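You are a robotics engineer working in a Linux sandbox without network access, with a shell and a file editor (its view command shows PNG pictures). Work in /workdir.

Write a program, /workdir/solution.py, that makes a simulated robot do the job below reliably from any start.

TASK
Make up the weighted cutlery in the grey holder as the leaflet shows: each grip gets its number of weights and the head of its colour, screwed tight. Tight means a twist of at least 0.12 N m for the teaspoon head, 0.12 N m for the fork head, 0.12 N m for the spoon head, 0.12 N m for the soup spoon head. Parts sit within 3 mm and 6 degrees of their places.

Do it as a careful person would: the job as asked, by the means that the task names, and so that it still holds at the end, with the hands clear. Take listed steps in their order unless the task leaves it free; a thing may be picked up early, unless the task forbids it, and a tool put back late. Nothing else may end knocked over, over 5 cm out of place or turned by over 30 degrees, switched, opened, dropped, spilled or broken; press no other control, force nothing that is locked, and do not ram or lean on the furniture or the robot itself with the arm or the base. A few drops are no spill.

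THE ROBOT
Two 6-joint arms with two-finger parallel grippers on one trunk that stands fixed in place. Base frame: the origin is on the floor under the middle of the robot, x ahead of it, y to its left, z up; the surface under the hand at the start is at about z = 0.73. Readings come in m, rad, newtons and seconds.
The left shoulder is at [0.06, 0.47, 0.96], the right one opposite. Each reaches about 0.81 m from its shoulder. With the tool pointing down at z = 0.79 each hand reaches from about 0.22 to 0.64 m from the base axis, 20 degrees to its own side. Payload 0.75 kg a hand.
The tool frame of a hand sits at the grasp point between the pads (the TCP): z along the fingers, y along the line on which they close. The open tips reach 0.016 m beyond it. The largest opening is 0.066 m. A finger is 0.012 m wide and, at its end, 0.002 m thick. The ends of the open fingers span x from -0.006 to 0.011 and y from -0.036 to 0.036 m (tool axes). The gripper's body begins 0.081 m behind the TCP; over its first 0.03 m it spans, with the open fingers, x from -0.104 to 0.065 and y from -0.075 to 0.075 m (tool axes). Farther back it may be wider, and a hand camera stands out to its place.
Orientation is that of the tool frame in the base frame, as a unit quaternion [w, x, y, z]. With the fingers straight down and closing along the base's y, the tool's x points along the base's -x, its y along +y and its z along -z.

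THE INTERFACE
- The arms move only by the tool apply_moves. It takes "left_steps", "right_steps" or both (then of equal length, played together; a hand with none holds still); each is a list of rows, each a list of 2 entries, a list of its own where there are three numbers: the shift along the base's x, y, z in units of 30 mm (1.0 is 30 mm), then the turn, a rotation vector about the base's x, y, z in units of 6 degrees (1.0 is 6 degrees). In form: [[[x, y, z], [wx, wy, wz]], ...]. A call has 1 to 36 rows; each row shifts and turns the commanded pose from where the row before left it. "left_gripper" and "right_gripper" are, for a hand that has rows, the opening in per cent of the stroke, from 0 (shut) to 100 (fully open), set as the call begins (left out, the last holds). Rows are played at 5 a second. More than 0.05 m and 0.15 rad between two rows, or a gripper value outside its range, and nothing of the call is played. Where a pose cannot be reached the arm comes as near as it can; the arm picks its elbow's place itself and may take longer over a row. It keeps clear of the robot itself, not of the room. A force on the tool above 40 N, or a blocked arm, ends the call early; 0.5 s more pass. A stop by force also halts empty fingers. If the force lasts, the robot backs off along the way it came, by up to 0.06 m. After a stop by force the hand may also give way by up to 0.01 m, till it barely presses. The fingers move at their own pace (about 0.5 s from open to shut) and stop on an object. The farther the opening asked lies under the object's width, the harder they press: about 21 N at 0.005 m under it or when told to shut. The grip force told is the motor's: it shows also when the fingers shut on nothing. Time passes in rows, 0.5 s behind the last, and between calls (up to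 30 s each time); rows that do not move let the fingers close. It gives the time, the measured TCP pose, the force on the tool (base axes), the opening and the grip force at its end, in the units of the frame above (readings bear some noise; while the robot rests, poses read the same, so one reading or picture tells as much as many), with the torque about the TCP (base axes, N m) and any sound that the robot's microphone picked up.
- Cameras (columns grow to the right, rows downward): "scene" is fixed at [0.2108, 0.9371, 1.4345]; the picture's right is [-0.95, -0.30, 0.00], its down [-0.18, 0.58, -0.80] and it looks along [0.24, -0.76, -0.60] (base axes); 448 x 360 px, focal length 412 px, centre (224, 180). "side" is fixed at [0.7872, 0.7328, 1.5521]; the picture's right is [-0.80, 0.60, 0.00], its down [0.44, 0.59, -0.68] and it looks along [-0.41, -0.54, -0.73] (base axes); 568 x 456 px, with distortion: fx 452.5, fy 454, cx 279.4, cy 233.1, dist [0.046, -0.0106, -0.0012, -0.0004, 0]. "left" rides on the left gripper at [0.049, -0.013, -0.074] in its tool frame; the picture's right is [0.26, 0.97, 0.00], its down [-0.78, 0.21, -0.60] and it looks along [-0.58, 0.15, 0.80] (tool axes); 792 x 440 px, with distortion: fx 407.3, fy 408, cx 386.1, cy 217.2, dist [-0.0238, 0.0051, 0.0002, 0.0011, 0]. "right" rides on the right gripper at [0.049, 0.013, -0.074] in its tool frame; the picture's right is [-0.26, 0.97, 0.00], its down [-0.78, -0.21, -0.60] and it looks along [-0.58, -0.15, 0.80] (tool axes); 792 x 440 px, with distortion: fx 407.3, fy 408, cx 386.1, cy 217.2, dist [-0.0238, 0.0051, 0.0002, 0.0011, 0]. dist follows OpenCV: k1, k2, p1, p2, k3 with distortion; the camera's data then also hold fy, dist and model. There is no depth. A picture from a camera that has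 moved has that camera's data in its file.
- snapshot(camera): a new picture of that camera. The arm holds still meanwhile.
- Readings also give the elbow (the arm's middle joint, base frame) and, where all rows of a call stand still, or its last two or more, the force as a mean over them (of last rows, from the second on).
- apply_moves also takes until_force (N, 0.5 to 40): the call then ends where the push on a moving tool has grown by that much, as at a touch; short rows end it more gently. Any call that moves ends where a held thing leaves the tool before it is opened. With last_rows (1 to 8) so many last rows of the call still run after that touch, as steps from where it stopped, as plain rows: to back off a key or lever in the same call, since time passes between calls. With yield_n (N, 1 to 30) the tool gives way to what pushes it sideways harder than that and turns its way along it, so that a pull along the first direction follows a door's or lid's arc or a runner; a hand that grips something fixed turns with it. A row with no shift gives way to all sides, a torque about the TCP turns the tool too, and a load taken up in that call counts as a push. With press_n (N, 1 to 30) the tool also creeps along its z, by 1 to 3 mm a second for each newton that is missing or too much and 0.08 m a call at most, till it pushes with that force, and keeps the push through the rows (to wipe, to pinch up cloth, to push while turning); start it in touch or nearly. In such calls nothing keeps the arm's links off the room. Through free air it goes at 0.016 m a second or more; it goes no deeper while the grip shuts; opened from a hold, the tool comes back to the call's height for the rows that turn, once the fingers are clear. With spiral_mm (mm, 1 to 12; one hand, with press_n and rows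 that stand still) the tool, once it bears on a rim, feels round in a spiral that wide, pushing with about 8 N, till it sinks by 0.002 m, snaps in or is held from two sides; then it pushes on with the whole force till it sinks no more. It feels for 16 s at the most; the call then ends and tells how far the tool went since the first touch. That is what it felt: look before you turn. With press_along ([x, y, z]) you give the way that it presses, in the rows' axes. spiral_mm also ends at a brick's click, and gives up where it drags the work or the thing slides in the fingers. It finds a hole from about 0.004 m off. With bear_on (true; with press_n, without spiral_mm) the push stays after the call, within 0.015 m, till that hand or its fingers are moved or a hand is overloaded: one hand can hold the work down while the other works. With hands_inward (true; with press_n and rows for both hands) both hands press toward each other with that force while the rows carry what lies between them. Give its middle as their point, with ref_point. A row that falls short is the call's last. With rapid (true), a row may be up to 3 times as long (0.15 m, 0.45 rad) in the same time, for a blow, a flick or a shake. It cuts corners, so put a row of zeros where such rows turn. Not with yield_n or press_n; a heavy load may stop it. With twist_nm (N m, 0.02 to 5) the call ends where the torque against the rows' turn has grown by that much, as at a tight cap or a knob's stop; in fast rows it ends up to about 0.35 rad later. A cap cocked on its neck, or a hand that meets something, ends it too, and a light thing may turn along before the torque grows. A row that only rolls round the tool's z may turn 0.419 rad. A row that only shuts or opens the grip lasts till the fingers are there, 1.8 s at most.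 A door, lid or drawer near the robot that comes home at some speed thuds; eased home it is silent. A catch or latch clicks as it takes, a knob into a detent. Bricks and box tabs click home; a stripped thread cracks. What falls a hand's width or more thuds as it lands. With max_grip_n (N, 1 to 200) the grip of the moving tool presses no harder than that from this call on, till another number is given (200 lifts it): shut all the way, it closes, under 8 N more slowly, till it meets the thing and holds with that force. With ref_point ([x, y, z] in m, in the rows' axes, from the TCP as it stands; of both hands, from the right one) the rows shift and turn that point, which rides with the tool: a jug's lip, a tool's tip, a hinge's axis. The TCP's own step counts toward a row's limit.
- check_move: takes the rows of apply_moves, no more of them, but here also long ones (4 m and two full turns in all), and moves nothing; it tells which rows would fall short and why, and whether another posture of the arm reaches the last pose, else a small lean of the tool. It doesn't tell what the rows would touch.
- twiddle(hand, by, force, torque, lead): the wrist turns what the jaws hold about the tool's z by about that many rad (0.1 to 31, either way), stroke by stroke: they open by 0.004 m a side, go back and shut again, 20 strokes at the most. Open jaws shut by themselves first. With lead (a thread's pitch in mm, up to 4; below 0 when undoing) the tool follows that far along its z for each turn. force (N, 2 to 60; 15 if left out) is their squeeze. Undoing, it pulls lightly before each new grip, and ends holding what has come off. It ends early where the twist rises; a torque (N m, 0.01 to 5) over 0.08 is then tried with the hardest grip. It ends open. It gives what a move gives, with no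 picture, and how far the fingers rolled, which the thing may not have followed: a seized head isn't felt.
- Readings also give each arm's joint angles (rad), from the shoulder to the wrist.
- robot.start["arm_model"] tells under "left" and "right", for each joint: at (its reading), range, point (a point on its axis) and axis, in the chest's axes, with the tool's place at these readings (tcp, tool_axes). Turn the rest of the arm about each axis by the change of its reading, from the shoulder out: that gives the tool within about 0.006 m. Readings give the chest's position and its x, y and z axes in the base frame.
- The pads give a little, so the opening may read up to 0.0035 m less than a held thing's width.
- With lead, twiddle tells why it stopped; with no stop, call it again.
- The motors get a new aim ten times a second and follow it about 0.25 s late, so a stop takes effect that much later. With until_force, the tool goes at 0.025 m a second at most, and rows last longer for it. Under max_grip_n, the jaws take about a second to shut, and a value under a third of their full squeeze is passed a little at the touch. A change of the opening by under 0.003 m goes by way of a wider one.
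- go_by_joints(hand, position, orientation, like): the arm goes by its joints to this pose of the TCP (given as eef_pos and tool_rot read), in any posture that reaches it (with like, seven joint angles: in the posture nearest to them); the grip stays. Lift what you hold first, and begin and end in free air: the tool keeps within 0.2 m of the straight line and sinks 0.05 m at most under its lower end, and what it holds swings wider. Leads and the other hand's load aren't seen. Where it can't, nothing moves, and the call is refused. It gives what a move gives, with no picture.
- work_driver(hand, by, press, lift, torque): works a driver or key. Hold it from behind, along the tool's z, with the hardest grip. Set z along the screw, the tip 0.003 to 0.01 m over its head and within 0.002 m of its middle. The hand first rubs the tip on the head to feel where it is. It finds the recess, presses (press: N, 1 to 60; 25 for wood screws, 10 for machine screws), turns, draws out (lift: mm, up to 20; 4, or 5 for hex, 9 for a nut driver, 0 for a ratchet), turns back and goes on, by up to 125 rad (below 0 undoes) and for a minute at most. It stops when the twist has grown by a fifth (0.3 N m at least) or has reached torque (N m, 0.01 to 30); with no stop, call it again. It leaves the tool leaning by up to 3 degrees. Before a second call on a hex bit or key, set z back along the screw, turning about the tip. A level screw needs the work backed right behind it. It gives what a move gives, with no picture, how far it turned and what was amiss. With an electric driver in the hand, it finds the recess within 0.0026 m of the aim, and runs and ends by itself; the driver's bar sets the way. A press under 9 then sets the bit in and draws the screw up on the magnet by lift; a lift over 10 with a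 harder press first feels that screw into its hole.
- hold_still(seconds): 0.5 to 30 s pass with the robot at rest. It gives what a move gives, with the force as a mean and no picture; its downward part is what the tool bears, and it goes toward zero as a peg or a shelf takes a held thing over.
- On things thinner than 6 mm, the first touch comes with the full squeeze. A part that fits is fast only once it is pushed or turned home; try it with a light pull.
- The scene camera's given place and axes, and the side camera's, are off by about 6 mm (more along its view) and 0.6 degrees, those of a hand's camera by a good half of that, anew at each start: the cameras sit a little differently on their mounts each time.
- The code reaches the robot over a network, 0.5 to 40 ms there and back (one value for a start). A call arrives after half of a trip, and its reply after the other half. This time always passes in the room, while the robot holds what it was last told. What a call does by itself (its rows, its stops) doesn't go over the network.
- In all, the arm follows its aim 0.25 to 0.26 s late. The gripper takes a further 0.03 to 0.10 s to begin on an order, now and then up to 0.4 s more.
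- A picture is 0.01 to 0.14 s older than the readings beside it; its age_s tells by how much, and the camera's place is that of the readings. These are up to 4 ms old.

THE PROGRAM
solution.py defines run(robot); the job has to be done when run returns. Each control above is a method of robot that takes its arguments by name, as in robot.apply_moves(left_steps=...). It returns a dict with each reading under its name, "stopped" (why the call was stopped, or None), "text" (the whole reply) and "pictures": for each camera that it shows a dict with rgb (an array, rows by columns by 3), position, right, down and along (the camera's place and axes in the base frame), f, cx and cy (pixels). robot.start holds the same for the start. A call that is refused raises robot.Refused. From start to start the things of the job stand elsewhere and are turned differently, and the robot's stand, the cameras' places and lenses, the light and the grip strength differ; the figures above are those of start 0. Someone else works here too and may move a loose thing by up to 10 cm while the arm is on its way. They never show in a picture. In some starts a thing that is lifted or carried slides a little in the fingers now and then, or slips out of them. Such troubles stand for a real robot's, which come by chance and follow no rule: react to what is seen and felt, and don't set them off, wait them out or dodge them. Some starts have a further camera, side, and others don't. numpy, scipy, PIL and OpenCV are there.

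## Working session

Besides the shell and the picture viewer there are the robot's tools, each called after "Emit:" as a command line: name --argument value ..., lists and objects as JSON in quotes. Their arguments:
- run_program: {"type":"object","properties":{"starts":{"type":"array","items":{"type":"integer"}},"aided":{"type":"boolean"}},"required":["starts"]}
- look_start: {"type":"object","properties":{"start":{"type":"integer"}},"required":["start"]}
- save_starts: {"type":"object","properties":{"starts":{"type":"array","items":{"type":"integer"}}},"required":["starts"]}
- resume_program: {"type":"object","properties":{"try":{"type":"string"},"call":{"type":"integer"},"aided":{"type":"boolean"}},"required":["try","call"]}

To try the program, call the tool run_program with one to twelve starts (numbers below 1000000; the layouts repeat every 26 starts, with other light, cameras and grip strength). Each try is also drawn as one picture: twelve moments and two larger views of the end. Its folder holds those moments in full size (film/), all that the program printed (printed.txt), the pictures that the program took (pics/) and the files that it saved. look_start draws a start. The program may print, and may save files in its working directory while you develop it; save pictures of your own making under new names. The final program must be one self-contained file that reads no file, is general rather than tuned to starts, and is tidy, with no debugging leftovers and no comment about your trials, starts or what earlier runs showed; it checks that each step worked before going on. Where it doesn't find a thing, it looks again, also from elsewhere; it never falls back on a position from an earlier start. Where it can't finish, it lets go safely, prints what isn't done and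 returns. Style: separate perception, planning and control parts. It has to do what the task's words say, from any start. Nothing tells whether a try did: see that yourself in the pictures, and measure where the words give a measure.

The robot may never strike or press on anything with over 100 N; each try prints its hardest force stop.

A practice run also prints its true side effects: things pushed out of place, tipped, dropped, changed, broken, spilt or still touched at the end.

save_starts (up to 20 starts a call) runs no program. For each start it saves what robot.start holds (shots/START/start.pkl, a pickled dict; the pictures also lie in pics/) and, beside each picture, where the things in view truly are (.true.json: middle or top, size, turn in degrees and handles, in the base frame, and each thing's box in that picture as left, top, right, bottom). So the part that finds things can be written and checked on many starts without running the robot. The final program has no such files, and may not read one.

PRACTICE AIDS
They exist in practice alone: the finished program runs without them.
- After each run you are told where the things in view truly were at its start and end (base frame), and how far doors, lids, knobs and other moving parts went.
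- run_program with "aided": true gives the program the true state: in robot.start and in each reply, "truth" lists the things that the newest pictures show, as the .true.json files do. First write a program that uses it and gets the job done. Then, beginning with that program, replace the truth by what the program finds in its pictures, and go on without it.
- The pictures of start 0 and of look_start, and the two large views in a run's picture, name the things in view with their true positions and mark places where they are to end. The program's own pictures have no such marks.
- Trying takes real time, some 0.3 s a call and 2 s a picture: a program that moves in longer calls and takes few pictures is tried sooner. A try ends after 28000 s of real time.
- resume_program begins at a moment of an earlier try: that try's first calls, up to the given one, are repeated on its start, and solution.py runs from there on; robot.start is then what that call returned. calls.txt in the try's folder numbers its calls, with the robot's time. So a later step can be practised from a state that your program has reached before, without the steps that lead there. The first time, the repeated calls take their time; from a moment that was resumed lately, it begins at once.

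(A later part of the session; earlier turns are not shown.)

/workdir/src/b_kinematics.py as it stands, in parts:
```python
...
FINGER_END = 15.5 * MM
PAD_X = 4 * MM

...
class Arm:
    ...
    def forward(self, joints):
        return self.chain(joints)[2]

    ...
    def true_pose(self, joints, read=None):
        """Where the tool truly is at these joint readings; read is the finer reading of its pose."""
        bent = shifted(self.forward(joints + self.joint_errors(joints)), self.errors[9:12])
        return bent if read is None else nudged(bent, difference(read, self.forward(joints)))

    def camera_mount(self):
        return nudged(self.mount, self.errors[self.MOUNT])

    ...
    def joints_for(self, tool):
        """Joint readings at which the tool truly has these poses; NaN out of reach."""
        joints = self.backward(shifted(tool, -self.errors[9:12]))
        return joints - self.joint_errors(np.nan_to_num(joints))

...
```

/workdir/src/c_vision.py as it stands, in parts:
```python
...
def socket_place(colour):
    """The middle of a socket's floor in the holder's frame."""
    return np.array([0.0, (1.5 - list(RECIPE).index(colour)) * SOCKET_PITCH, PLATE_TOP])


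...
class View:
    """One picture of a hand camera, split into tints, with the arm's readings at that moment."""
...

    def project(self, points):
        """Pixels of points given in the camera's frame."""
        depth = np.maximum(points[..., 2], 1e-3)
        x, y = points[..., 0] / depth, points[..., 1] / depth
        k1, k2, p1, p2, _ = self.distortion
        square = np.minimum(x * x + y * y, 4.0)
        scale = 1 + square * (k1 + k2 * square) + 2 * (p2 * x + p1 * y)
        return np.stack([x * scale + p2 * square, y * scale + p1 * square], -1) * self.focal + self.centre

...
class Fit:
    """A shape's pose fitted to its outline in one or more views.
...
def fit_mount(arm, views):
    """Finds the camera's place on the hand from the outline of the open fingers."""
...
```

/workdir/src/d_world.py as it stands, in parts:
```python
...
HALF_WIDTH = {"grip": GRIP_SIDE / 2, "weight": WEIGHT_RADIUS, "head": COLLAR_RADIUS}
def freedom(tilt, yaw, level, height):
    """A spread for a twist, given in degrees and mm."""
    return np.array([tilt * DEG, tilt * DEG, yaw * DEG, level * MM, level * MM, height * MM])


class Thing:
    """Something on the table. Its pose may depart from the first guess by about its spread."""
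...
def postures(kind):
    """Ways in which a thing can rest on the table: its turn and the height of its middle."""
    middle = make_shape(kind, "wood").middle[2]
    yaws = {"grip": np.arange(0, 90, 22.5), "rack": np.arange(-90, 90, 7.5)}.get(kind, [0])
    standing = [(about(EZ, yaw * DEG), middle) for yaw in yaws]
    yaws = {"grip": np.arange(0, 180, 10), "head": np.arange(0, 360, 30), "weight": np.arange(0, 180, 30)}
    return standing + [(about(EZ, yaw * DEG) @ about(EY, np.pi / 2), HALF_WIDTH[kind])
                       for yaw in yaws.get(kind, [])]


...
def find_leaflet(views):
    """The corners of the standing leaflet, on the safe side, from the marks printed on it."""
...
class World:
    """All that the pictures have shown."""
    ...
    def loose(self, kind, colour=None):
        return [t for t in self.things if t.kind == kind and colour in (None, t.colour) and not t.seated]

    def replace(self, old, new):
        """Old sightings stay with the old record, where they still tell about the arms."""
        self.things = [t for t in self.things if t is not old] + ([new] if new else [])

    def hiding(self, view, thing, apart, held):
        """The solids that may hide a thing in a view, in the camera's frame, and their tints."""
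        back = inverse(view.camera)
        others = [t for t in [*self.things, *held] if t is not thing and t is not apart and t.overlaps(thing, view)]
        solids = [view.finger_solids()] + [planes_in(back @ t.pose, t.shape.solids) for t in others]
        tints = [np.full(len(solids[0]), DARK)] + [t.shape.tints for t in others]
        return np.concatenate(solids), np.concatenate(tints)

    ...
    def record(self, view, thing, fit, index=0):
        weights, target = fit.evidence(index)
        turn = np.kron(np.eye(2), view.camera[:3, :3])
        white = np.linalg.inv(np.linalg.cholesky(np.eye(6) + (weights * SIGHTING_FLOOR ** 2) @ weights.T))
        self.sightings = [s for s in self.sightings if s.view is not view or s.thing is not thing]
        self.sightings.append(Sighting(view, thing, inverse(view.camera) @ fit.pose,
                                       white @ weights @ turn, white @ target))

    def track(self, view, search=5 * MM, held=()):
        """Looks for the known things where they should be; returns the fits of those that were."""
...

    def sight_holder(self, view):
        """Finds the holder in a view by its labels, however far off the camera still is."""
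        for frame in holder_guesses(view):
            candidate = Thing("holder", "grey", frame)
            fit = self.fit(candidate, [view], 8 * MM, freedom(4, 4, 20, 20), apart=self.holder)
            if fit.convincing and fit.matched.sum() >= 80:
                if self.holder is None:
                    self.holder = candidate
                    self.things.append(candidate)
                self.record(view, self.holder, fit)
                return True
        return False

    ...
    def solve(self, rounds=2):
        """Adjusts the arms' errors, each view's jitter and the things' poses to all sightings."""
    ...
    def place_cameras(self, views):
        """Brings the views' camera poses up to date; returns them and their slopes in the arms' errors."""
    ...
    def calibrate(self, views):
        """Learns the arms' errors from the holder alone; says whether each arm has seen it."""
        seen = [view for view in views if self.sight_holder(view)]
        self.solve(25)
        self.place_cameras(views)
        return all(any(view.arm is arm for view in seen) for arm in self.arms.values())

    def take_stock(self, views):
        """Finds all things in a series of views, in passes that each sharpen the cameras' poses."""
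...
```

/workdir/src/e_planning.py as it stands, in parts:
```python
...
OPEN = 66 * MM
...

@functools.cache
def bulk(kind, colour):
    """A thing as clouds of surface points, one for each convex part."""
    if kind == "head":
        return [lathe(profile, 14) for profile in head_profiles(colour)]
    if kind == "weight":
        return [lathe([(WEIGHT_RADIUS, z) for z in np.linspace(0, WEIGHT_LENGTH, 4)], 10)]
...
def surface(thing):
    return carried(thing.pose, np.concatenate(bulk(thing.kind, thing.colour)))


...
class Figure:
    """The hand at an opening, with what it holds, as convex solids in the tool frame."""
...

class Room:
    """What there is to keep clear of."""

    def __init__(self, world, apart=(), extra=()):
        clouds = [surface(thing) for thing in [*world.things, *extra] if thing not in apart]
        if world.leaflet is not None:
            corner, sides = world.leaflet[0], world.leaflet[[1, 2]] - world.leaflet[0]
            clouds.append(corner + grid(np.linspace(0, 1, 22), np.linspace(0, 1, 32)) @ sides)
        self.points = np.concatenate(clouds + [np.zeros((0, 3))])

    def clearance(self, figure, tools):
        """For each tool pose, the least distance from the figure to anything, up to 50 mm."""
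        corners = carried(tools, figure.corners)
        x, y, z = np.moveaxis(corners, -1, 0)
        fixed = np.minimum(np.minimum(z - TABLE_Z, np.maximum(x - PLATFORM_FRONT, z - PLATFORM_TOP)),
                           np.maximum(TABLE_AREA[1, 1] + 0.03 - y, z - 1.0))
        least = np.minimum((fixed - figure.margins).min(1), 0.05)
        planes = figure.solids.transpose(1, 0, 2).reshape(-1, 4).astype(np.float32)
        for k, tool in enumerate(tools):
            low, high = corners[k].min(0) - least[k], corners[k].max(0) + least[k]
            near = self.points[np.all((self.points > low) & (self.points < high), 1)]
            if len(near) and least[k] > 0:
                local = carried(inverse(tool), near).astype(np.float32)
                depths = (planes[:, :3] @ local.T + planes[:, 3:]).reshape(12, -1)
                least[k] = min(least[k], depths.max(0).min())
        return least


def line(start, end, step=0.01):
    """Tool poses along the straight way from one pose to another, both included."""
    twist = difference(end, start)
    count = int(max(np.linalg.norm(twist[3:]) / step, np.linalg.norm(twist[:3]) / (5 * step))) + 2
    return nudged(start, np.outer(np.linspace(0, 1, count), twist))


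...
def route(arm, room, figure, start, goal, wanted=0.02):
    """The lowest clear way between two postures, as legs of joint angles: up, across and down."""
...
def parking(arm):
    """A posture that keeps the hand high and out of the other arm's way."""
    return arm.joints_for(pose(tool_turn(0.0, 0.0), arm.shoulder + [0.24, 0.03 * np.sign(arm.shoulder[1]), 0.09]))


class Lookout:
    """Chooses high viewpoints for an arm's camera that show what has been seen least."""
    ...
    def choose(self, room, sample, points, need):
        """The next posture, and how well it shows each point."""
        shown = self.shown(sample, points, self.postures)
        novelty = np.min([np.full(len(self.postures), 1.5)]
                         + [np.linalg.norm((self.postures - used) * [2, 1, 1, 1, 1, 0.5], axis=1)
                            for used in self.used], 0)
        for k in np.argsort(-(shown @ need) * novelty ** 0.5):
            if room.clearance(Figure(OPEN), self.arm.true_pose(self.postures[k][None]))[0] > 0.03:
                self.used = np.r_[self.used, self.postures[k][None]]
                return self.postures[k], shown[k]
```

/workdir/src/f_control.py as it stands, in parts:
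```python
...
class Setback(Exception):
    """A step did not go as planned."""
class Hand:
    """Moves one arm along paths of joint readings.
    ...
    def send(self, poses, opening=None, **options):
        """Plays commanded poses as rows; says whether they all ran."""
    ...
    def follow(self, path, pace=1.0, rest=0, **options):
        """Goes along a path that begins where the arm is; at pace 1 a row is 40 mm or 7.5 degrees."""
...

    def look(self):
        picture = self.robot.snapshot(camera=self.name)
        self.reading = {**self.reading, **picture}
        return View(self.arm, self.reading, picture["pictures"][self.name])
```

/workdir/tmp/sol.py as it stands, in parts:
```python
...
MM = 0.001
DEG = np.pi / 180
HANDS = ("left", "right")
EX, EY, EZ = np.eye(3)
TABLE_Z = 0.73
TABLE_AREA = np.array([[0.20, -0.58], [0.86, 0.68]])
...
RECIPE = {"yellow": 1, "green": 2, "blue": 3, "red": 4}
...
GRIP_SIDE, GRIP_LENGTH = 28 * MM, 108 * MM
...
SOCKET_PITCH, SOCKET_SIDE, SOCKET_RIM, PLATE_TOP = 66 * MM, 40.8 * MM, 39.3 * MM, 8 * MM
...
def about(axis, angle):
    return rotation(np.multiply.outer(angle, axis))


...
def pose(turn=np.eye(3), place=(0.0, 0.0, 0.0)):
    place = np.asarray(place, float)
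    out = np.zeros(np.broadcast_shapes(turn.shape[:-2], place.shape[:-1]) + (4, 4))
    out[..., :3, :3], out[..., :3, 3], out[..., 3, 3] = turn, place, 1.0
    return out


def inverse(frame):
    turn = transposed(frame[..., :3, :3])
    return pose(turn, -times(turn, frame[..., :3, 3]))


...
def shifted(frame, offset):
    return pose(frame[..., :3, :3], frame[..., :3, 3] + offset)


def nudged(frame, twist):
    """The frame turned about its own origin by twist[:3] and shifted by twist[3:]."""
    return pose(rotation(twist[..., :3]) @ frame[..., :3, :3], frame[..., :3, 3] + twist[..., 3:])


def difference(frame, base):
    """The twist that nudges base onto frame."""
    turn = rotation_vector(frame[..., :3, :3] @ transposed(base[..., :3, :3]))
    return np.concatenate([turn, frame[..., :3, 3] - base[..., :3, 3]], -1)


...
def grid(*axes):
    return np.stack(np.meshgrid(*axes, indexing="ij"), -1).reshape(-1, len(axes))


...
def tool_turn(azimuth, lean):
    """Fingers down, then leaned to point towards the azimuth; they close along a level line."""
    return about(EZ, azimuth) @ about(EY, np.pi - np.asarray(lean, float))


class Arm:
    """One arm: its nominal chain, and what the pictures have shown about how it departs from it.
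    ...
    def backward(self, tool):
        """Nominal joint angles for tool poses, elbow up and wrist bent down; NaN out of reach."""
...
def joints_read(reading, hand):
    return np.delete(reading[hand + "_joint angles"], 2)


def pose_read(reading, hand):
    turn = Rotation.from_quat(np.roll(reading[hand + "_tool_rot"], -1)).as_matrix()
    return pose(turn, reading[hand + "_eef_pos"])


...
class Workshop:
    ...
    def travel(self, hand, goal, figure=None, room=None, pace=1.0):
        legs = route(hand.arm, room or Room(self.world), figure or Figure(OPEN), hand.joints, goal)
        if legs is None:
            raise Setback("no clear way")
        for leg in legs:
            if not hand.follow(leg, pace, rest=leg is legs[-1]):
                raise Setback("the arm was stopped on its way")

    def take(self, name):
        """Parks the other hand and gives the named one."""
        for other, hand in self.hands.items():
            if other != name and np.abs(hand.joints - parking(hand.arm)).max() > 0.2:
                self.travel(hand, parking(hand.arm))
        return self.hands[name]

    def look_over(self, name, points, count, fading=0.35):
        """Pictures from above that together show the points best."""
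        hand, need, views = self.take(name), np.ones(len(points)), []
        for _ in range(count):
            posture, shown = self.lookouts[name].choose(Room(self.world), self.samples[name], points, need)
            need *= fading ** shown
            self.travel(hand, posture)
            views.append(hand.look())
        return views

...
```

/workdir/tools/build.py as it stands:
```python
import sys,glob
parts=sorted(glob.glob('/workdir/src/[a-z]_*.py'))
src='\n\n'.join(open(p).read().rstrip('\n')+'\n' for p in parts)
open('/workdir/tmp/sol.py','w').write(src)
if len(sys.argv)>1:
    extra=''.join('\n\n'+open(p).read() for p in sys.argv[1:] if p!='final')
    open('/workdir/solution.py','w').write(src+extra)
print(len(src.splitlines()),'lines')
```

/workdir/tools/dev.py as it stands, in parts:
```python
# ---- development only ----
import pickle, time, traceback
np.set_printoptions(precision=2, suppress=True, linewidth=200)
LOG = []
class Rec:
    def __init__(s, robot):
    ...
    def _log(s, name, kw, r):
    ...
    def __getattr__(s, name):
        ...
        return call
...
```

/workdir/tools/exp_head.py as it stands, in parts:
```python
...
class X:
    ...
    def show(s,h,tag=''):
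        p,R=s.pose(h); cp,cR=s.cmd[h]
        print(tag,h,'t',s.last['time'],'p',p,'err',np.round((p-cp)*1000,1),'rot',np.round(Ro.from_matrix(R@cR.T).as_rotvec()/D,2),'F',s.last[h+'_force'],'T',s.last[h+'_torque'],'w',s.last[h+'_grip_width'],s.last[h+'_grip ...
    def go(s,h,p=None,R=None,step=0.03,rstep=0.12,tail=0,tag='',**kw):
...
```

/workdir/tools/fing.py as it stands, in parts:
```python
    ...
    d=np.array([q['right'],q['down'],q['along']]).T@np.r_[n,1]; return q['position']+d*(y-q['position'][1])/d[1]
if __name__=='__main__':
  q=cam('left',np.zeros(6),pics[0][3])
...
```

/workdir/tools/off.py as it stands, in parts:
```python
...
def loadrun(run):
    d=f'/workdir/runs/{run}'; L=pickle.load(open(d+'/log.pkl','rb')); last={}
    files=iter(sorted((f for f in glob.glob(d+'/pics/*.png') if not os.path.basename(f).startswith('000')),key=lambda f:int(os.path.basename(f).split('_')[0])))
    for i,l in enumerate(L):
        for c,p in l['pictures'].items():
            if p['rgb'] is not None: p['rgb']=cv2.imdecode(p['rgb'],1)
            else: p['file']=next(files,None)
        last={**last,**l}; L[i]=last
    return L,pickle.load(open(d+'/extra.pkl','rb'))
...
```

```bash
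cd /workdir && ./py - <<'EOF'
from off import *
L,X=loadrun('007_start3'); U=np.r_[[1/DEG]*3,[1000]*3]
np.set_printoptions(precision=1)
h='left'; a=Arm(h,L[0]); cmd=pose_read(L[0],h); print(difference(cmd,pose(tool_turn(0,0),cmd[:3,3]))*U)
for i,l in enumerate(L):
    rows=l['kw'].get(h+'_steps')
    if rows:
        for s,w in rows: cmd=nudged(cmd,np.r_[np.array(w)*6*DEG,np.array(s)*.03])
    if rows or (l['call']=='hold_still' and i<42):
        print(i,len(rows or []),difference(pose_read(l,h),cmd)*U,(joints_read(l,h)-a.backward(cmd))*1000, joints_read(l,h)[4])
EOF
```

```text
[ 0.8  0.3 -0.2  0.   0.   0. ]
2 9 [-0.1  1.1  0.2 -1.  -1.8 -0.4] [ -1.    9.8 -10.2  14.   17.8  -2. ] 1.374
3 3 [-0.8  0.   0.2  1.4  1.6  6.5] [-13.  -12.2 -10.2   9.   13.8 -12. ] 1.41
4 0 [-0.6  0.2  0.2  0.6  1.7  5.7] [-12.   -9.2  -8.2  11.   15.8 -12. ] 1.412
5 3 [ 0.3  2.2  0.2 -2.7  0.7 -3. ] [ -8.   15.8  -6.2  17.   27.8 -10. ] 1.384
6 3 [-0.   2.4  0.1 -2.6  0.4 -4.6] [-12.   15.8  -5.2  24.   23.8 -16. ] 1.34
7 0 [-0.2  1.9 -0.1 -1.2  0.6 -3. ] [-12.   11.8  -5.2  23.   18.8 -18. ] 1.335
8 3 [-0.8  0.  -0.1  1.5  1.8  5.9] [-15.   -9.2 -10.2  14.   11.8 -19. ] 1.368
9 1 [-0.9  0.  -0.1  1.   1.4  5.6] [-12.   -9.2  -9.2  13.   11.8 -18. ] 1.372
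10 1 [-1.   0.1 -0.2  1.1  1.4  6.3] [-15.  -10.2  -9.2  15.   12.8 -20. ] 1.377
11 1 [-0.9  0.1  0.2  0.6  0.5  6.1] [-12.  -10.2 -10.2  16.   12.8 -12. ] 1.381
12 1 [-0.7  1.   0.1 -2.2  0.5  3. ] [ -9.   -5.2  -4.2  20.   17.8 -11. ] 1.382
13 1 [-0.2  1.3  0.1 -3.5  0.9  1. ] [-5.  -1.2 -3.2 15.  21.8 -7. ] 1.382
14 1 [-0.1  1.7  0.2 -3.8  1.3  0. ] [-7.   2.8 -3.2 17.  25.8 -9. ] 1.382
15 1 [-0.1  2.   0.2 -3.3  1.6 -2.6] [-11.    6.8   0.8  21.   21.8 -12. ] 1.374
16 1 [ 0.1  1.9  0.  -2.9  1.3 -2.8] [ -9.    9.8  -0.2  18.   19.8 -13. ] 1.368
17 1 [-0.1  2.3  0.1 -2.8  1.6 -3.9] [-12.   13.8  -1.2  22.   23.8 -16. ] 1.368
18 1 [ 0.   2.3  0.2 -3.3  1.3 -4.4] [-12.   11.8  -1.2  21.   22.8 -12. ] 1.363
19 1 [ 0.   2.3 -0.2 -3.8  0.9 -4.6] [ -9.   12.8   0.8  22.   21.8 -17. ] 1.358
20 0 [ 0.   2.1 -0.2 -3.   1.1 -3.6] [-11.   10.8  -0.2  22.   21.8 -18. ] 1.358
21 9 [ 0.1  1.2 -0.7 -2.6  3.3 -2.2] [ -9.6  -6.4   5.6  46.3  19.5 -50.1] 0.466
22 3 [-0.5  0.  -0.8  0.2  0.9  4.5] [ -8.   -9.1  -1.6  39.    5.6 -45. ] 0.513
23 0 [-0.6  0.4 -0.6 -0.7  1.2  2.2] [-10.   -7.1   2.4  44.    7.6 -45. ] 0.515
24 3 [  0.6   2.6  -0.5  -3.4   1.9 -16.9] [ -8.   18.9   9.4  54.   19.6 -49. ] 0.487
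25 3 [  0.9   2.9  -1.   -2.5   0.8 -19. ] [ -8.   19.9   7.4  63.   24.6 -63. ] 0.452
26 0 [  0.6   2.3  -0.9  -1.6   0.2 -15.5] [ -8.   18.9   3.4  64.   17.6 -65. ] 0.445
27 3 [-0.4  0.1 -0.8 -1.8  1.   4. ] [ -7.  -13.1   5.4  45.    5.6 -51. ] 0.473
28 1 [-0.3  0.6 -0.8 -1.6  2.   2.2] [ -9.  -10.1   1.4  47.   13.6 -51. ] 0.485
29 1 [-0.3  0.3 -0.8 -1.1  1.4  3.5] [ -8.   -8.1  -0.6  43.   11.6 -50. ] 0.487
30 1 [-0.6  0.3 -0.6 -0.3  2.2  3.1] [-12.   -9.1   0.4  49.    9.6 -54. ] 0.489
31 1 [-0.2  1.1 -0.7 -3.   1.3 -1.8] [ -8.   -3.1   6.4  51.   14.6 -48. ] 0.49
32 1 [-0.1  1.5 -0.7 -4.1  0.3 -5. ] [ -5.    0.9   6.4  50.   13.6 -48. ] 0.485
33 1 [ 0.1  1.7 -0.8 -3.7  0.6 -7. ] [ -7.    4.9   5.4  51.   17.6 -49. ] 0.485
34 1 [ 0.5  1.9 -1.  -3.8  0.6 -9.2] [ -6.    8.9   4.4  55.   21.6 -57. ] 0.485
35 1 [  0.4   1.9  -0.6  -3.7   0.2 -12. ] [ -4.   10.9   8.4  45.   11.6 -41. ] 0.471
36 1 [  0.5   2.2  -0.8  -3.8  -0.  -14.3] [ -3.   14.9   8.4  49.   15.6 -46. ] 0.471
37 1 [  0.8   2.3  -0.9  -2.9   0.5 -16.4] [ -6.   18.9   7.4  47.   14.6 -50. ] 0.466
38 1 [  0.7   2.7  -0.9  -2.8   1.3 -17.5] [ -9.   19.9   8.4  64.   18.6 -64. ] 0.466
39 0 [  0.6   2.4  -0.8  -2.3   1.  -15.7] [ -9.   17.9   6.4  64.   18.6 -64. ] 0.466
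40 14 [-1.   0.2  0.3  1.2 -0.6  4.5] [-11.2   7.4 -21.2  17.7  19.1 -10.1] 1.539
```

```bash
cd /workdir
python3 - <<'EOF'
s=open('/workdir/src/d_world.py').read()
s=s.replace('''    standing = [(about(EZ, yaw * DEG), middle) for yaw in yaws]
''','''    standing = [(about(EZ, yaw * DEG), middle + base) for yaw in yaws for base in (0, PLATE_TOP)[:1 + (kind == "head")]]
''')
s=s.replace('''    def sight_holder(self, view):''','''    def measure(self, view, thing):
        """Fits a loose thing afresh in a close view, and takes it as moved if it is not where it was."""
        yaws = (0, -30, 30) if thing.kind == "grip" and thing.upright else (0,)
        trials = [Thing(thing.kind, thing.colour, nudged(thing.pose, freedom(0, yaw, 0, 0))) for yaw in yaws]
        fits = [self.fit(trial, [view], 9 * MM, np.minimum(trial.spread + freedom(0.3, 0, 0, 1), freedom(8, 20, 12, 4)),
                         apart=thing) for trial in trials]
        fit = max(fits, key=lambda fit: fit.quality)
        if not fit.convincing:
            return None
        change = difference(fit.pose, thing.pose)
        if np.linalg.norm(change[3:]) > 3 * MM or np.linalg.norm(change[:3]) > 6 * DEG:
            thing, old = Thing(thing.kind, thing.colour, nudged(thing.guess, difference(
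                fit.pose, thing.guess) * [0, 0, 1, 1, 1, 0])), thing
            thing.pose = fit.pose
            self.replace(old, thing)
        self.record(view, thing, fit)
        return thing

    def held_pose(self, view, thing, expected):
        """Where a held thing is in the tool frame, as seen near where it is expected, or None."""
        camera = view.arm.camera_mount()
        probe = Thing(thing.kind, thing.colour, view.camera @ inverse(camera) @ expected)
        sights = [(view, camera, self.hiding(view, probe, None, ()))]
        spread = np.r_[np.array([1, 8, 1]) * DEG, np.array([8, 1.2, 8]) * MM]
        fit = Fit(thing.shape, expected, spread, sights, 5 * MM)
        if fit.quality < 0.7:
            wider = Fit(thing.shape, fit.pose, 2 * spread, sights, 12 * MM)
            fit = max(fit, wider, key=lambda fit: fit.matched.sum())
        return fit.pose if fit.convincing else None

    def sight_holder(self, view):''')
open('/workdir/src/d_world.py','w').write(s)

s=open('/workdir/src/c_vision.py').read()
s=s.replace('''    def project(self, points):''','''    def local(self, frame):
        """A pose as the arm's model has to aim at it, near where this picture was taken."""
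        modelled = self.arm.true_pose(self.joints, self.read) @ self.arm.camera_mount()
        return modelled @ inverse(self.camera) @ frame

    def project(self, points):''',1)
open('/workdir/src/c_vision.py','w').write(s)

s=open('/workdir/src/b_kinematics.py').read()
s=s.replace("PAD_X = 4 * MM","PAD_X = 3.5 * MM")
open('/workdir/src/b_kinematics.py','w').write(s)
EOF
cat >> src/e_planning.py <<'EOF'


# ======================================================================================
# Planning: grasps and transfers
# ======================================================================================

Grasp = namedtuple("Grasp", "height depth lean")
Transfer = namedtuple("Transfer", "arm held pick score")
STAND_OFF, LIFT, SPARE_OPENING = 45 * MM, 25 * MM, 18 * MM


def tool_on_part(grasp, azimuth):
    """The tool's pose in a part's frame: the pads, at the grasp's depth, cross the axis at its height."""
    turn = tool_turn(azimuth, grasp.lean)
    return pose(turn, EZ * grasp.height - turn @ np.array([PAD_X, 0, grasp.depth]))


def grasps_for(thing):
    """Ways to hold a part, the most natural first."""
    if thing.upright:
        leans = {"head": [50, 55, 45, 60, 65]}.get(thing.kind, [10, 0, 20, 30, -10, 40, -20, 48, -30, 55])
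        height, depth = {"grip": (92, 2), "weight": (14.5, 10), "head": (22.5, 6)}[thing.kind]
    else:
        leans = [50, 55, 60, 45, 70, 80, -40, -50]
        height, depth = {"grip": (75, 7), "weight": (13, 10), "head": (22.5, 7)}[thing.kind]
    return [Grasp(height * MM, depth * MM, lean * DEG) for lean in leans]


def azimuths(kind):
    return np.arange(0, 360, 90 if kind == "grip" else 12) * DEG


def opening_for(thing):
    return 2 * HALF_WIDTH[thing.kind] + SPARE_OPENING


def backed(tool, distance=STAND_OFF):
    return shifted(tool, -distance * tool[..., :3, 2])


@functools.cache
def bare_hand(width):
    return Figure(width)


def merits(arm, stages):
    """How good each of several candidates is; minus infinity where it can't be done.

    A stage is (room, figure, tool poses, least clearance), with one pose for each candidate.
    """
    joints = np.array([arm.joints_for(tools) for _, _, tools, _ in stages])
    slack = arm.slack(joints).min(0)
    fit = (slack > 0.04) & (np.abs(joints - joints[0]).max((0, 2)) < 0.9)
    spare = np.full(len(slack), 10 * MM)
    for room, figure, tools, least in stages:
        if fit.any():
            spare[fit] = np.minimum(spare[fit], room.clearance(figure, tools[fit]) - least)
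            fit &= spare > 0
    twist = np.nan_to_num(np.abs(joints[0][:, [3, 5]])) @ [0.25, 0.12]
    return np.where(fit, np.sqrt(np.maximum(spare, 0) / (10 * MM)) + np.minimum(slack / 0.3, 1) - twist, -np.inf)


class Place:
    """Where a part is to go: a pose on an anchor, and how high over that pose it waits to be aimed."""

    def __init__(self, anchor, offset, hover):
        self.anchor, self.offset, self.hover = anchor, offset, hover

    @property
    def pose(self):
        return self.anchor.pose @ self.offset if self.anchor else self.offset

    def choices(self, arm, room, thing, held):
        """Tool poses that put a held part here, and their merits."""
        tools = self.pose @ pose(about(EZ, azimuths(thing.kind))) @ inverse(held)
        hand, laden = bare_hand(opening_for(thing)), Figure(2 * HALF_WIDTH[thing.kind], thing, held)
        return tools, merits(arm, [(room, hand, tools, 1 * MM), (room, hand, backed(tools, 30 * MM), 3 * MM),
                                   (room, laden, shifted(tools, EZ * self.hover), 3 * MM)])


def plan_pick(arm, room, thing, grasp):
    """The best tool pose to take a part with, and its merit; the room includes the part."""
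    tools = thing.pose @ tool_on_part(grasp, azimuths(thing.kind))
    hand = bare_hand(opening_for(thing))
    scores = merits(arm, [(room, hand, tools, 1.5 * MM), (room, hand, backed(tools, STAND_OFF / 2), 2 * MM),
                          (room, hand, backed(tools), 4 * MM),
                          (room.without(thing), hand, shifted(tools, EZ * LIFT), 2 * MM)])
    return tools[scores.argmax()], scores.max()


def plan_transfer(arms, room, thing, place):
    """The best way for one arm to take a part to a place, or None."""
    best = None
    for rank, grasp in enumerate(grasps_for(thing)):
        for arm in arms:
            if best and best.score > 3.8 - 0.1 * rank:
                return best
            pick, score = plan_pick(arm, room, thing, grasp)
            if np.isfinite(score):
                held = inverse(pick) @ thing.pose
                score += place.choices(arm, room.without(thing), thing, held)[1].max() - 0.1 * rank
                if score > (best.score if best else -np.inf):
                    best = Transfer(arm, held, pick, score)
    return best


def free_places(room, thing):
    """Places on the table, in reach of both arms, where a part could stand for a while; best first."""
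    spots = grid(np.arange(0.28, 0.50, 0.03), np.arange(-0.30, 0.40, 0.03), [TABLE_Z])
    gaps = np.array([np.linalg.norm(room.points[:, :2] - spot[:2], axis=1).min(initial=1.0) for spot in spots])
    scores = np.minimum(gaps, 0.09) - 0.15 * np.linalg.norm(spots[:, :2] - [0.35, 0.0], axis=1)
    chosen = []
    for spot in spots[[k for k in np.argsort(-scores) if gaps[k] > 0.04]]:
        if all(np.linalg.norm(spot - other) > 0.055 for other in chosen):
            chosen.append(spot)
    yaws = np.array([0, 30, 60] if thing.kind == "grip" else [0]) * DEG
    return [Place(None, pose(about(EZ, yaw), spot), 15 * MM) for spot in chosen[:12] for yaw in yaws]


def plan_relay(arms, room, thing, place):
    """A transfer to a free place from which the part can then reach its place, and that free place."""
    for stop in free_places(room.without(thing), thing):
        there = Thing(thing.kind, thing.colour, stop.pose)
        if place is None or plan_transfer(arms, room.without(thing).along_with(there), there, place):
            transfer = plan_transfer(arms, room, thing, stop)
            if transfer:
                return transfer, stop
    return None, None
EOF
python3 - <<'EOF'
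s=open('/workdir/src/e_planning.py').read()
a=s.index("    def __init__(self, world, apart=(), extra=()):"); b=s.index("    def clearance(self")
s=s[:a]+'''    def __init__(self, clouds):
        self.clouds = clouds
        self.points = np.concatenate([np.zeros((0, 3)), *clouds.values()])

    @classmethod
    def of(cls, world):
        clouds = {thing: surface(thing) for thing in world.things}
        if world.leaflet is not None:
            corner, sides = world.leaflet[0], world.leaflet[[1, 2]] - world.leaflet[0]
            clouds["leaflet"] = corner + grid(np.linspace(0, 1, 32), np.linspace(0, 1, 22)) @ sides
        return cls(clouds)

    def without(self, thing):
        return Room({key: cloud for key, cloud in self.clouds.items() if key is not thing})

    def along_with(self, thing):
        return Room({**self.clouds, thing: surface(thing)})

'''+s[b:]
s=s.replace("room.clearance(Figure(OPEN), self","room.clearance(bare_hand(OPEN), self")
s=s.replace('''@functools.cache
def bare_hand(width):
    return Figure(width)


''','')
s=s.replace('''class Room:''','''@functools.cache
def bare_hand(width):
    return Figure(width)


class Room:''')
open('/workdir/src/e_planning.py','w').write(s)

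s=open('/workdir/src/f_control.py').read()
s=s.replace('''    def look(self):''','''    def learn_friction(self):
        """Rocks every joint a little, in free air, to see how far each trails its command."""
        middle, lags = self.arm.backward(self.command), []
        for way in ([-0.02, -0.04, -0.02, 0, 0, 0, 0], [0.02, 0.04, 0.02, 0, 0, 0, 0]):
            self.send(self.arm.forward(middle + np.array(way)[:, None]))
            lags.append(middle - self.joints)
        self.band = np.clip((lags[0] - lags[1]) / 2, 0, [0.003, 0.025, 0.008, 0.006, 0.007, 0.002])
        self.lead = -self.band

    def straight(self, tool, pace=0.5, rest=3, **options):
        """Goes straight to a true pose of the tool."""
        path = self.arm.joints_for(line(self.tool, tool, 0.005))
        if not np.isfinite(path).all():
            raise Setback("a pose is out of reach")
        return self.follow(path, pace, rest, **options)

    def settle(self, tool, tolerance, weights=(1, 1, 1), tries=4):
        """Corrects until the tool reads as being at a pose; gives what error is left."""
        for attempt in range(tries + 1):
            error = np.linalg.norm(difference(self.tool, tool)[3:] * weights)
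            if error < tolerance or attempt == tries or not self.straight(tool):
                return error

    def set_opening(self, opening, rows=3, **options):
        self.send(np.array([self.command] * rows), opening, **options)

    def look(self):''')
open('/workdir/src/f_control.py','w').write(s)
EOF
cat > src/g_job.py <<'EOF'
# ======================================================================================
# The job
# ======================================================================================

class Workshop:
    """The two hands, what they know of the table, and the steps of handling a part."""

    def __init__(self, robot):
        self.arms = {name: Arm(name, robot.start) for name in HANDS}
        self.hands = {name: Hand(robot, arm) for name, arm in self.arms.items()}
        self.world = World(self.arms)
        self.lookouts = {name: Lookout(arm) for name, arm in self.arms.items()}
        self.samples = {name: View(arm, robot.start, robot.start["pictures"][name])
                        for name, arm in self.arms.items()}

    @property
    def room(self):
        return Room.of(self.world)

    def travel(self, hand, goal, figure, opening=None, pace=1.0):
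        legs = route(hand.arm, self.room, figure, hand.joints, goal)
        if legs is None:
            raise Setback("there is no clear way")
        for leg in legs:
            if not hand.follow(leg, pace, 2 * (leg is legs[-1]), opening=opening if leg is legs[-1] else None):
                raise Setback("the arm was stopped on its way")

    def take(self, name):
        """Parks the other hand and gives the named one."""
        for other, hand in self.hands.items():
            if other != name and np.abs(hand.joints - parking(hand.arm)).max() > 0.2:
                self.travel(hand, parking(hand.arm), bare_hand(round(hand.width, 3)))
        return self.hands[name]

    def look_over(self, name, points, count, fading=0.35):
        """Pictures from above that together show the points best."""
        hand, need, views = self.take(name), np.ones(len(points)), []
        for _ in range(count):
            posture, shown = self.lookouts[name].choose(self.room, self.samples[name], points, need)
            need *= fading ** shown
            self.travel(hand, posture, bare_hand(round(hand.width, 3)), OPEN)
            views.append(hand.look())
        return views

    def survey(self):
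        table = grid(*[np.arange(low + 0.05, high - 0.05, 0.03) for low, high in TABLE_AREA.T], [TABLE_Z])
        views = []
        for name in HANDS:
            self.take(name).learn_friction()
            own = table[table[:, 1] * np.sign(self.arms[name].shoulder[1]) > -0.12]
            views += self.look_over(name, own, 6)
            fit_mount(self.arms[name], views[-6:])
        self.world.place_cameras(views)
        self.world.calibrate(views)
        for name in HANDS[::-1]:
            views += self.look_over(name, surface(self.world.holder)[::12], 2, 1.0)
        self.world.calibrate(views)
        self.world.leaflet = find_leaflet(views)
        self.world.take_stock(views)
        return views

    def pick(self, thing, transfer):
        """Takes a part and lifts it a little; gives its pose in the tool frame."""
        hand, opening = self.take(transfer.arm.hand), opening_for(thing)
        self.travel(hand, hand.arm.joints_for(backed(transfer.pick)), bare_hand(opening), opening)
        view = hand.look()
        seen = self.world.measure(view, thing)
        if seen is None:
            self.world.replace(thing, None)
            raise Setback(f"the {thing} is not where it was")
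        self.world.track(view)
        self.world.solve()
        if seen is not thing:
            raise Setback(f"the {thing} has shifted")
        part = view.local(thing.pose)
        tool = part @ inverse(transfer.held)
        hand.straight(backed(tool, 12 * MM))
        hand.straight(tool)
        error = hand.settle(tool, 1.2 * MM, tries=2)
        held = inverse(hand.tool) @ part
        held[1, 3] = 0.0
        hand.set_opening(0.0, 5)
        note("pick", thing, "error", error / MM, difference(hand.tool, tool) * U, "width", hand.width, hand.reading[hand.name + "_grip_force"])
        self.world.replace(thing, None)
        hand.straight(shifted(hand.tool, EZ * LIFT), rest=0)
        return held

    def aim(self, hand, thing, held, place):
        """Brings a held part over its place and looks; gives its pose in the tool and the tool's goal."""
        tools, scores = place.choices(hand.arm, self.room, thing, held)
        if not np.isfinite(scores.max()):
            raise Setback(f"the {thing} can't be brought to its place as it is held")
        goal = tools[scores.argmax()]
        yaw = inverse(place.pose) @ goal @ held
        self.travel(hand, hand.arm.joints_for(shifted(goal, EZ * place.hover)),
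                    Figure(2 * HALF_WIDTH[thing.kind], thing, held), pace=0.8)
        view = hand.look()
        seen = self.world.held_pose(view, thing, held)
        note("held", None if seen is None else difference(seen, held) * U)
        held = held if seen is None else seen
        found = self.world.track(view, held=[Thing(thing.kind, thing.colour, hand.tool @ held)])
        self.world.solve()
        note("anchor", place.anchor in found, view.jitter * U)
        return held, view.local(place.pose @ yaw) @ inverse(held)
EOF
cat >> tools/dev.py <<'EOF'
U = np.r_[[1 / DEG] * 3, [1000] * 3]
NOTES = []
def note(*a):
    NOTES.append(f'[{len(LOG) - 1}] ' + ' '.join(f'{x:.4g}' if isinstance(x, float) else str(x) for x in a))
    open('notes.txt', 'a').write(NOTES[-1] + '\n')
EOF
cat > tmp/t8.py <<'EOF'
from off import *
import sys
def world_of(run):
    L,X=loadrun(run); arms={h:Arm(h,L[0]) for h in HANDS}; w=World(arms); w.leaflet=X['leaflet']
    for h in HANDS: arms[h].errors=X['errors'][h]
    for k,c,p,s in X['things']:
        w.things.append(Thing(k,c,p))
        if k=='holder': w.holder=w.things[-1]
    return w
if __name__=='__main__':
  for run in sys.argv[1:]:
    w=world_of(run); arms=list(w.arms.values())
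    def go(t,place):
        t0=time.time(); room=Room.of(w); p=plan_transfer(arms,room,t,place); stop=None
        if p is None: p,stop=plan_relay(arms,room,t,place)
        print(t,t.pose[:2,3],'->',place.pose[:2,3],p and (p.arm.hand,round(p.score,2),'lean',round(np.arccos(-p.pick[2,2])/DEG)),stop and stop.pose[:2,3],'%.1fs'%(time.time()-t0))
        w.replace(t,None)
    G={}
    for c in RECIPE:
        pl=Place(w.holder,pose(place=socket_place(c)),SOCKET_RIM-PLATE_TOP+12*MM); go(w.loose('grip',c)[0],pl)
        G[c]=Thing('grip',c,pl.pose); G[c].seated=True; w.things.append(G[c])
    for c,n in RECIPE.items():
        for _ in range(n): go(max(w.loose('weight'),key=lambda t:t.pose[1,3]),Place(G[c],pose(place=EZ*(GRIP_LENGTH-6*MM)),26*MM))
    for c in RECIPE:
        for t in w.loose('head',c): go(t,Place(G[c],pose(place=EZ*(GRIP_LENGTH-6*MM)),26*MM))
EOF
./py tmp/t8.py 006_start0 006_start9
```

```text
yellow grip [0.38 0.18] -> [0.47 0.22] ('left', np.float64(3.45), 'lean', 10) None 0.1s
green grip [0.41 0.31] -> [0.47 0.15] ('left', np.float64(3.62), 'lean', 10) None 0.1s
blue grip [0.37 0.12] -> [0.47 0.08] ('left', np.float64(3.63), 'lean', 10) None 0.1s
red grip [0.66 0.43] -> [0.47 0.02] ('left', np.float64(3.28), 'lean', 20) None 0.2s
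brass weight [0.47 0.52] -> [0.47 0.22] ('left', np.float64(3.17), 'lean', 10) None 0.6s
brass weight [0.32 0.42] -> [0.47 0.15] ('left', np.float64(3.04), 'lean', 0) None 0.6s
brass weight [0.58 0.27] -> [0.47 0.15] ('left', np.float64(3.08), 'lean', 10) None 0.7s
brass weight [0.54 0.23] -> [0.47 0.08] ('left', np.float64(2.2), 'lean', 30) None 0.5s
brass weight [0.58 0.15] -> [0.47 0.08] ('left', np.float64(2.39), 'lean', 10) None 0.5s
brass weight [ 0.39 -0.05] -> [0.47 0.08] ('right', np.float64(1.88), 'lean', 40) None 0.5s
brass weight [ 0.28 -0.17] -> [0.47 0.02] ('right', np.float64(2.45), 'lean', 20) None 0.5s
brass weight [ 0.66 -0.2 ] -> [0.47 0.02] ('right', np.float64(2.24), 'lean', 30) None 0.2s
brass weight [ 0.57 -0.24] -> [0.47 0.02] ('right', np.float64(2.8), 'lean', 20) None 0.5s
brass weight [ 0.44 -0.24] -> [0.47 0.02] ('right', np.float64(2.57), 'lean', 20) None 0.6s
yellow head [0.36 0.02] -> [0.47 0.22] ('left', np.float64(2.32), 'lean', 44) None 0.2s
green head [0.56 0.03] -> [0.47 0.15] None None 5.2s
blue head [ 0.65 -0.33] -> [0.47 0.08] ('right', np.float64(2.81), 'lean', 45) None 0.3s
yellow grip [0.48 0.36] -> [0.47 0.12] ('left', np.float64(3.58), 'lean', 10) None 0.1s
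green grip [0.55 0.14] -> [0.47 0.05] ('left', np.float64(3.47), 'lean', 10) None 0.1s
blue grip [0.42 0.36] -> [ 0.47 -0.01] ('left', np.float64(2.82), 'lean', 20) None 0.2s
red grip [0.27 0.12] -> [ 0.46 -0.08] ('right', np.float64(3.26), 'lean', 20) None 0.2s
brass weight [0.68 0.38] -> [0.47 0.12] ('left', np.float64(2.59), 'lean', 20) None 0.5s
brass weight [0.49 0.27] -> [0.47 0.05] ('left', np.float64(3.13), 'lean', 10) None 0.6s
brass weight [0.49 0.21] -> [0.47 0.05] ('left', np.float64(2.65), 'lean', 20) None 0.6s
brass weight [0.34 0.09] -> [ 0.47 -0.01] ('left', np.float64(2.6), 'lean', 20) None 0.8s
brass weight [0.56 0.07] -> [ 0.47 -0.01] None None 9.8s
brass weight [0.6  0.04] -> [ 0.47 -0.01] None None 8.5s
brass weight [ 0.32 -0.06] -> [ 0.46 -0.08] ('right', np.float64(3.15), 'lean', 10) None 0.6s
brass weight [ 0.56 -0.09] -> [ 0.46 -0.08] None None 8.6s
brass weight [ 0.3  -0.34] -> [ 0.46 -0.08] ('right', np.float64(3.05), 'lean', 0) None 0.5s
brass weight [ 0.45 -0.38] -> [ 0.46 -0.08] ('right', np.float64(2.71), 'lean', 0) None 0.6s
yellow head [ 0.74 -0.31] -> [0.47 0.12] ('right', np.float64(2.35), 'lean', 45) None 0.1s
green head [ 0.6  -0.16] -> [0.47 0.05] None None 4.5s
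blue head [ 0.45 -0.47] -> [ 0.47 -0.01] ('right', np.float64(2.86), 'lean', 50) None 0.3s
red head [ 0.47 -0.15] -> [ 0.46 -0.08] ('right', np.float64(2.19), 'lean', 26) None 0.1s
```

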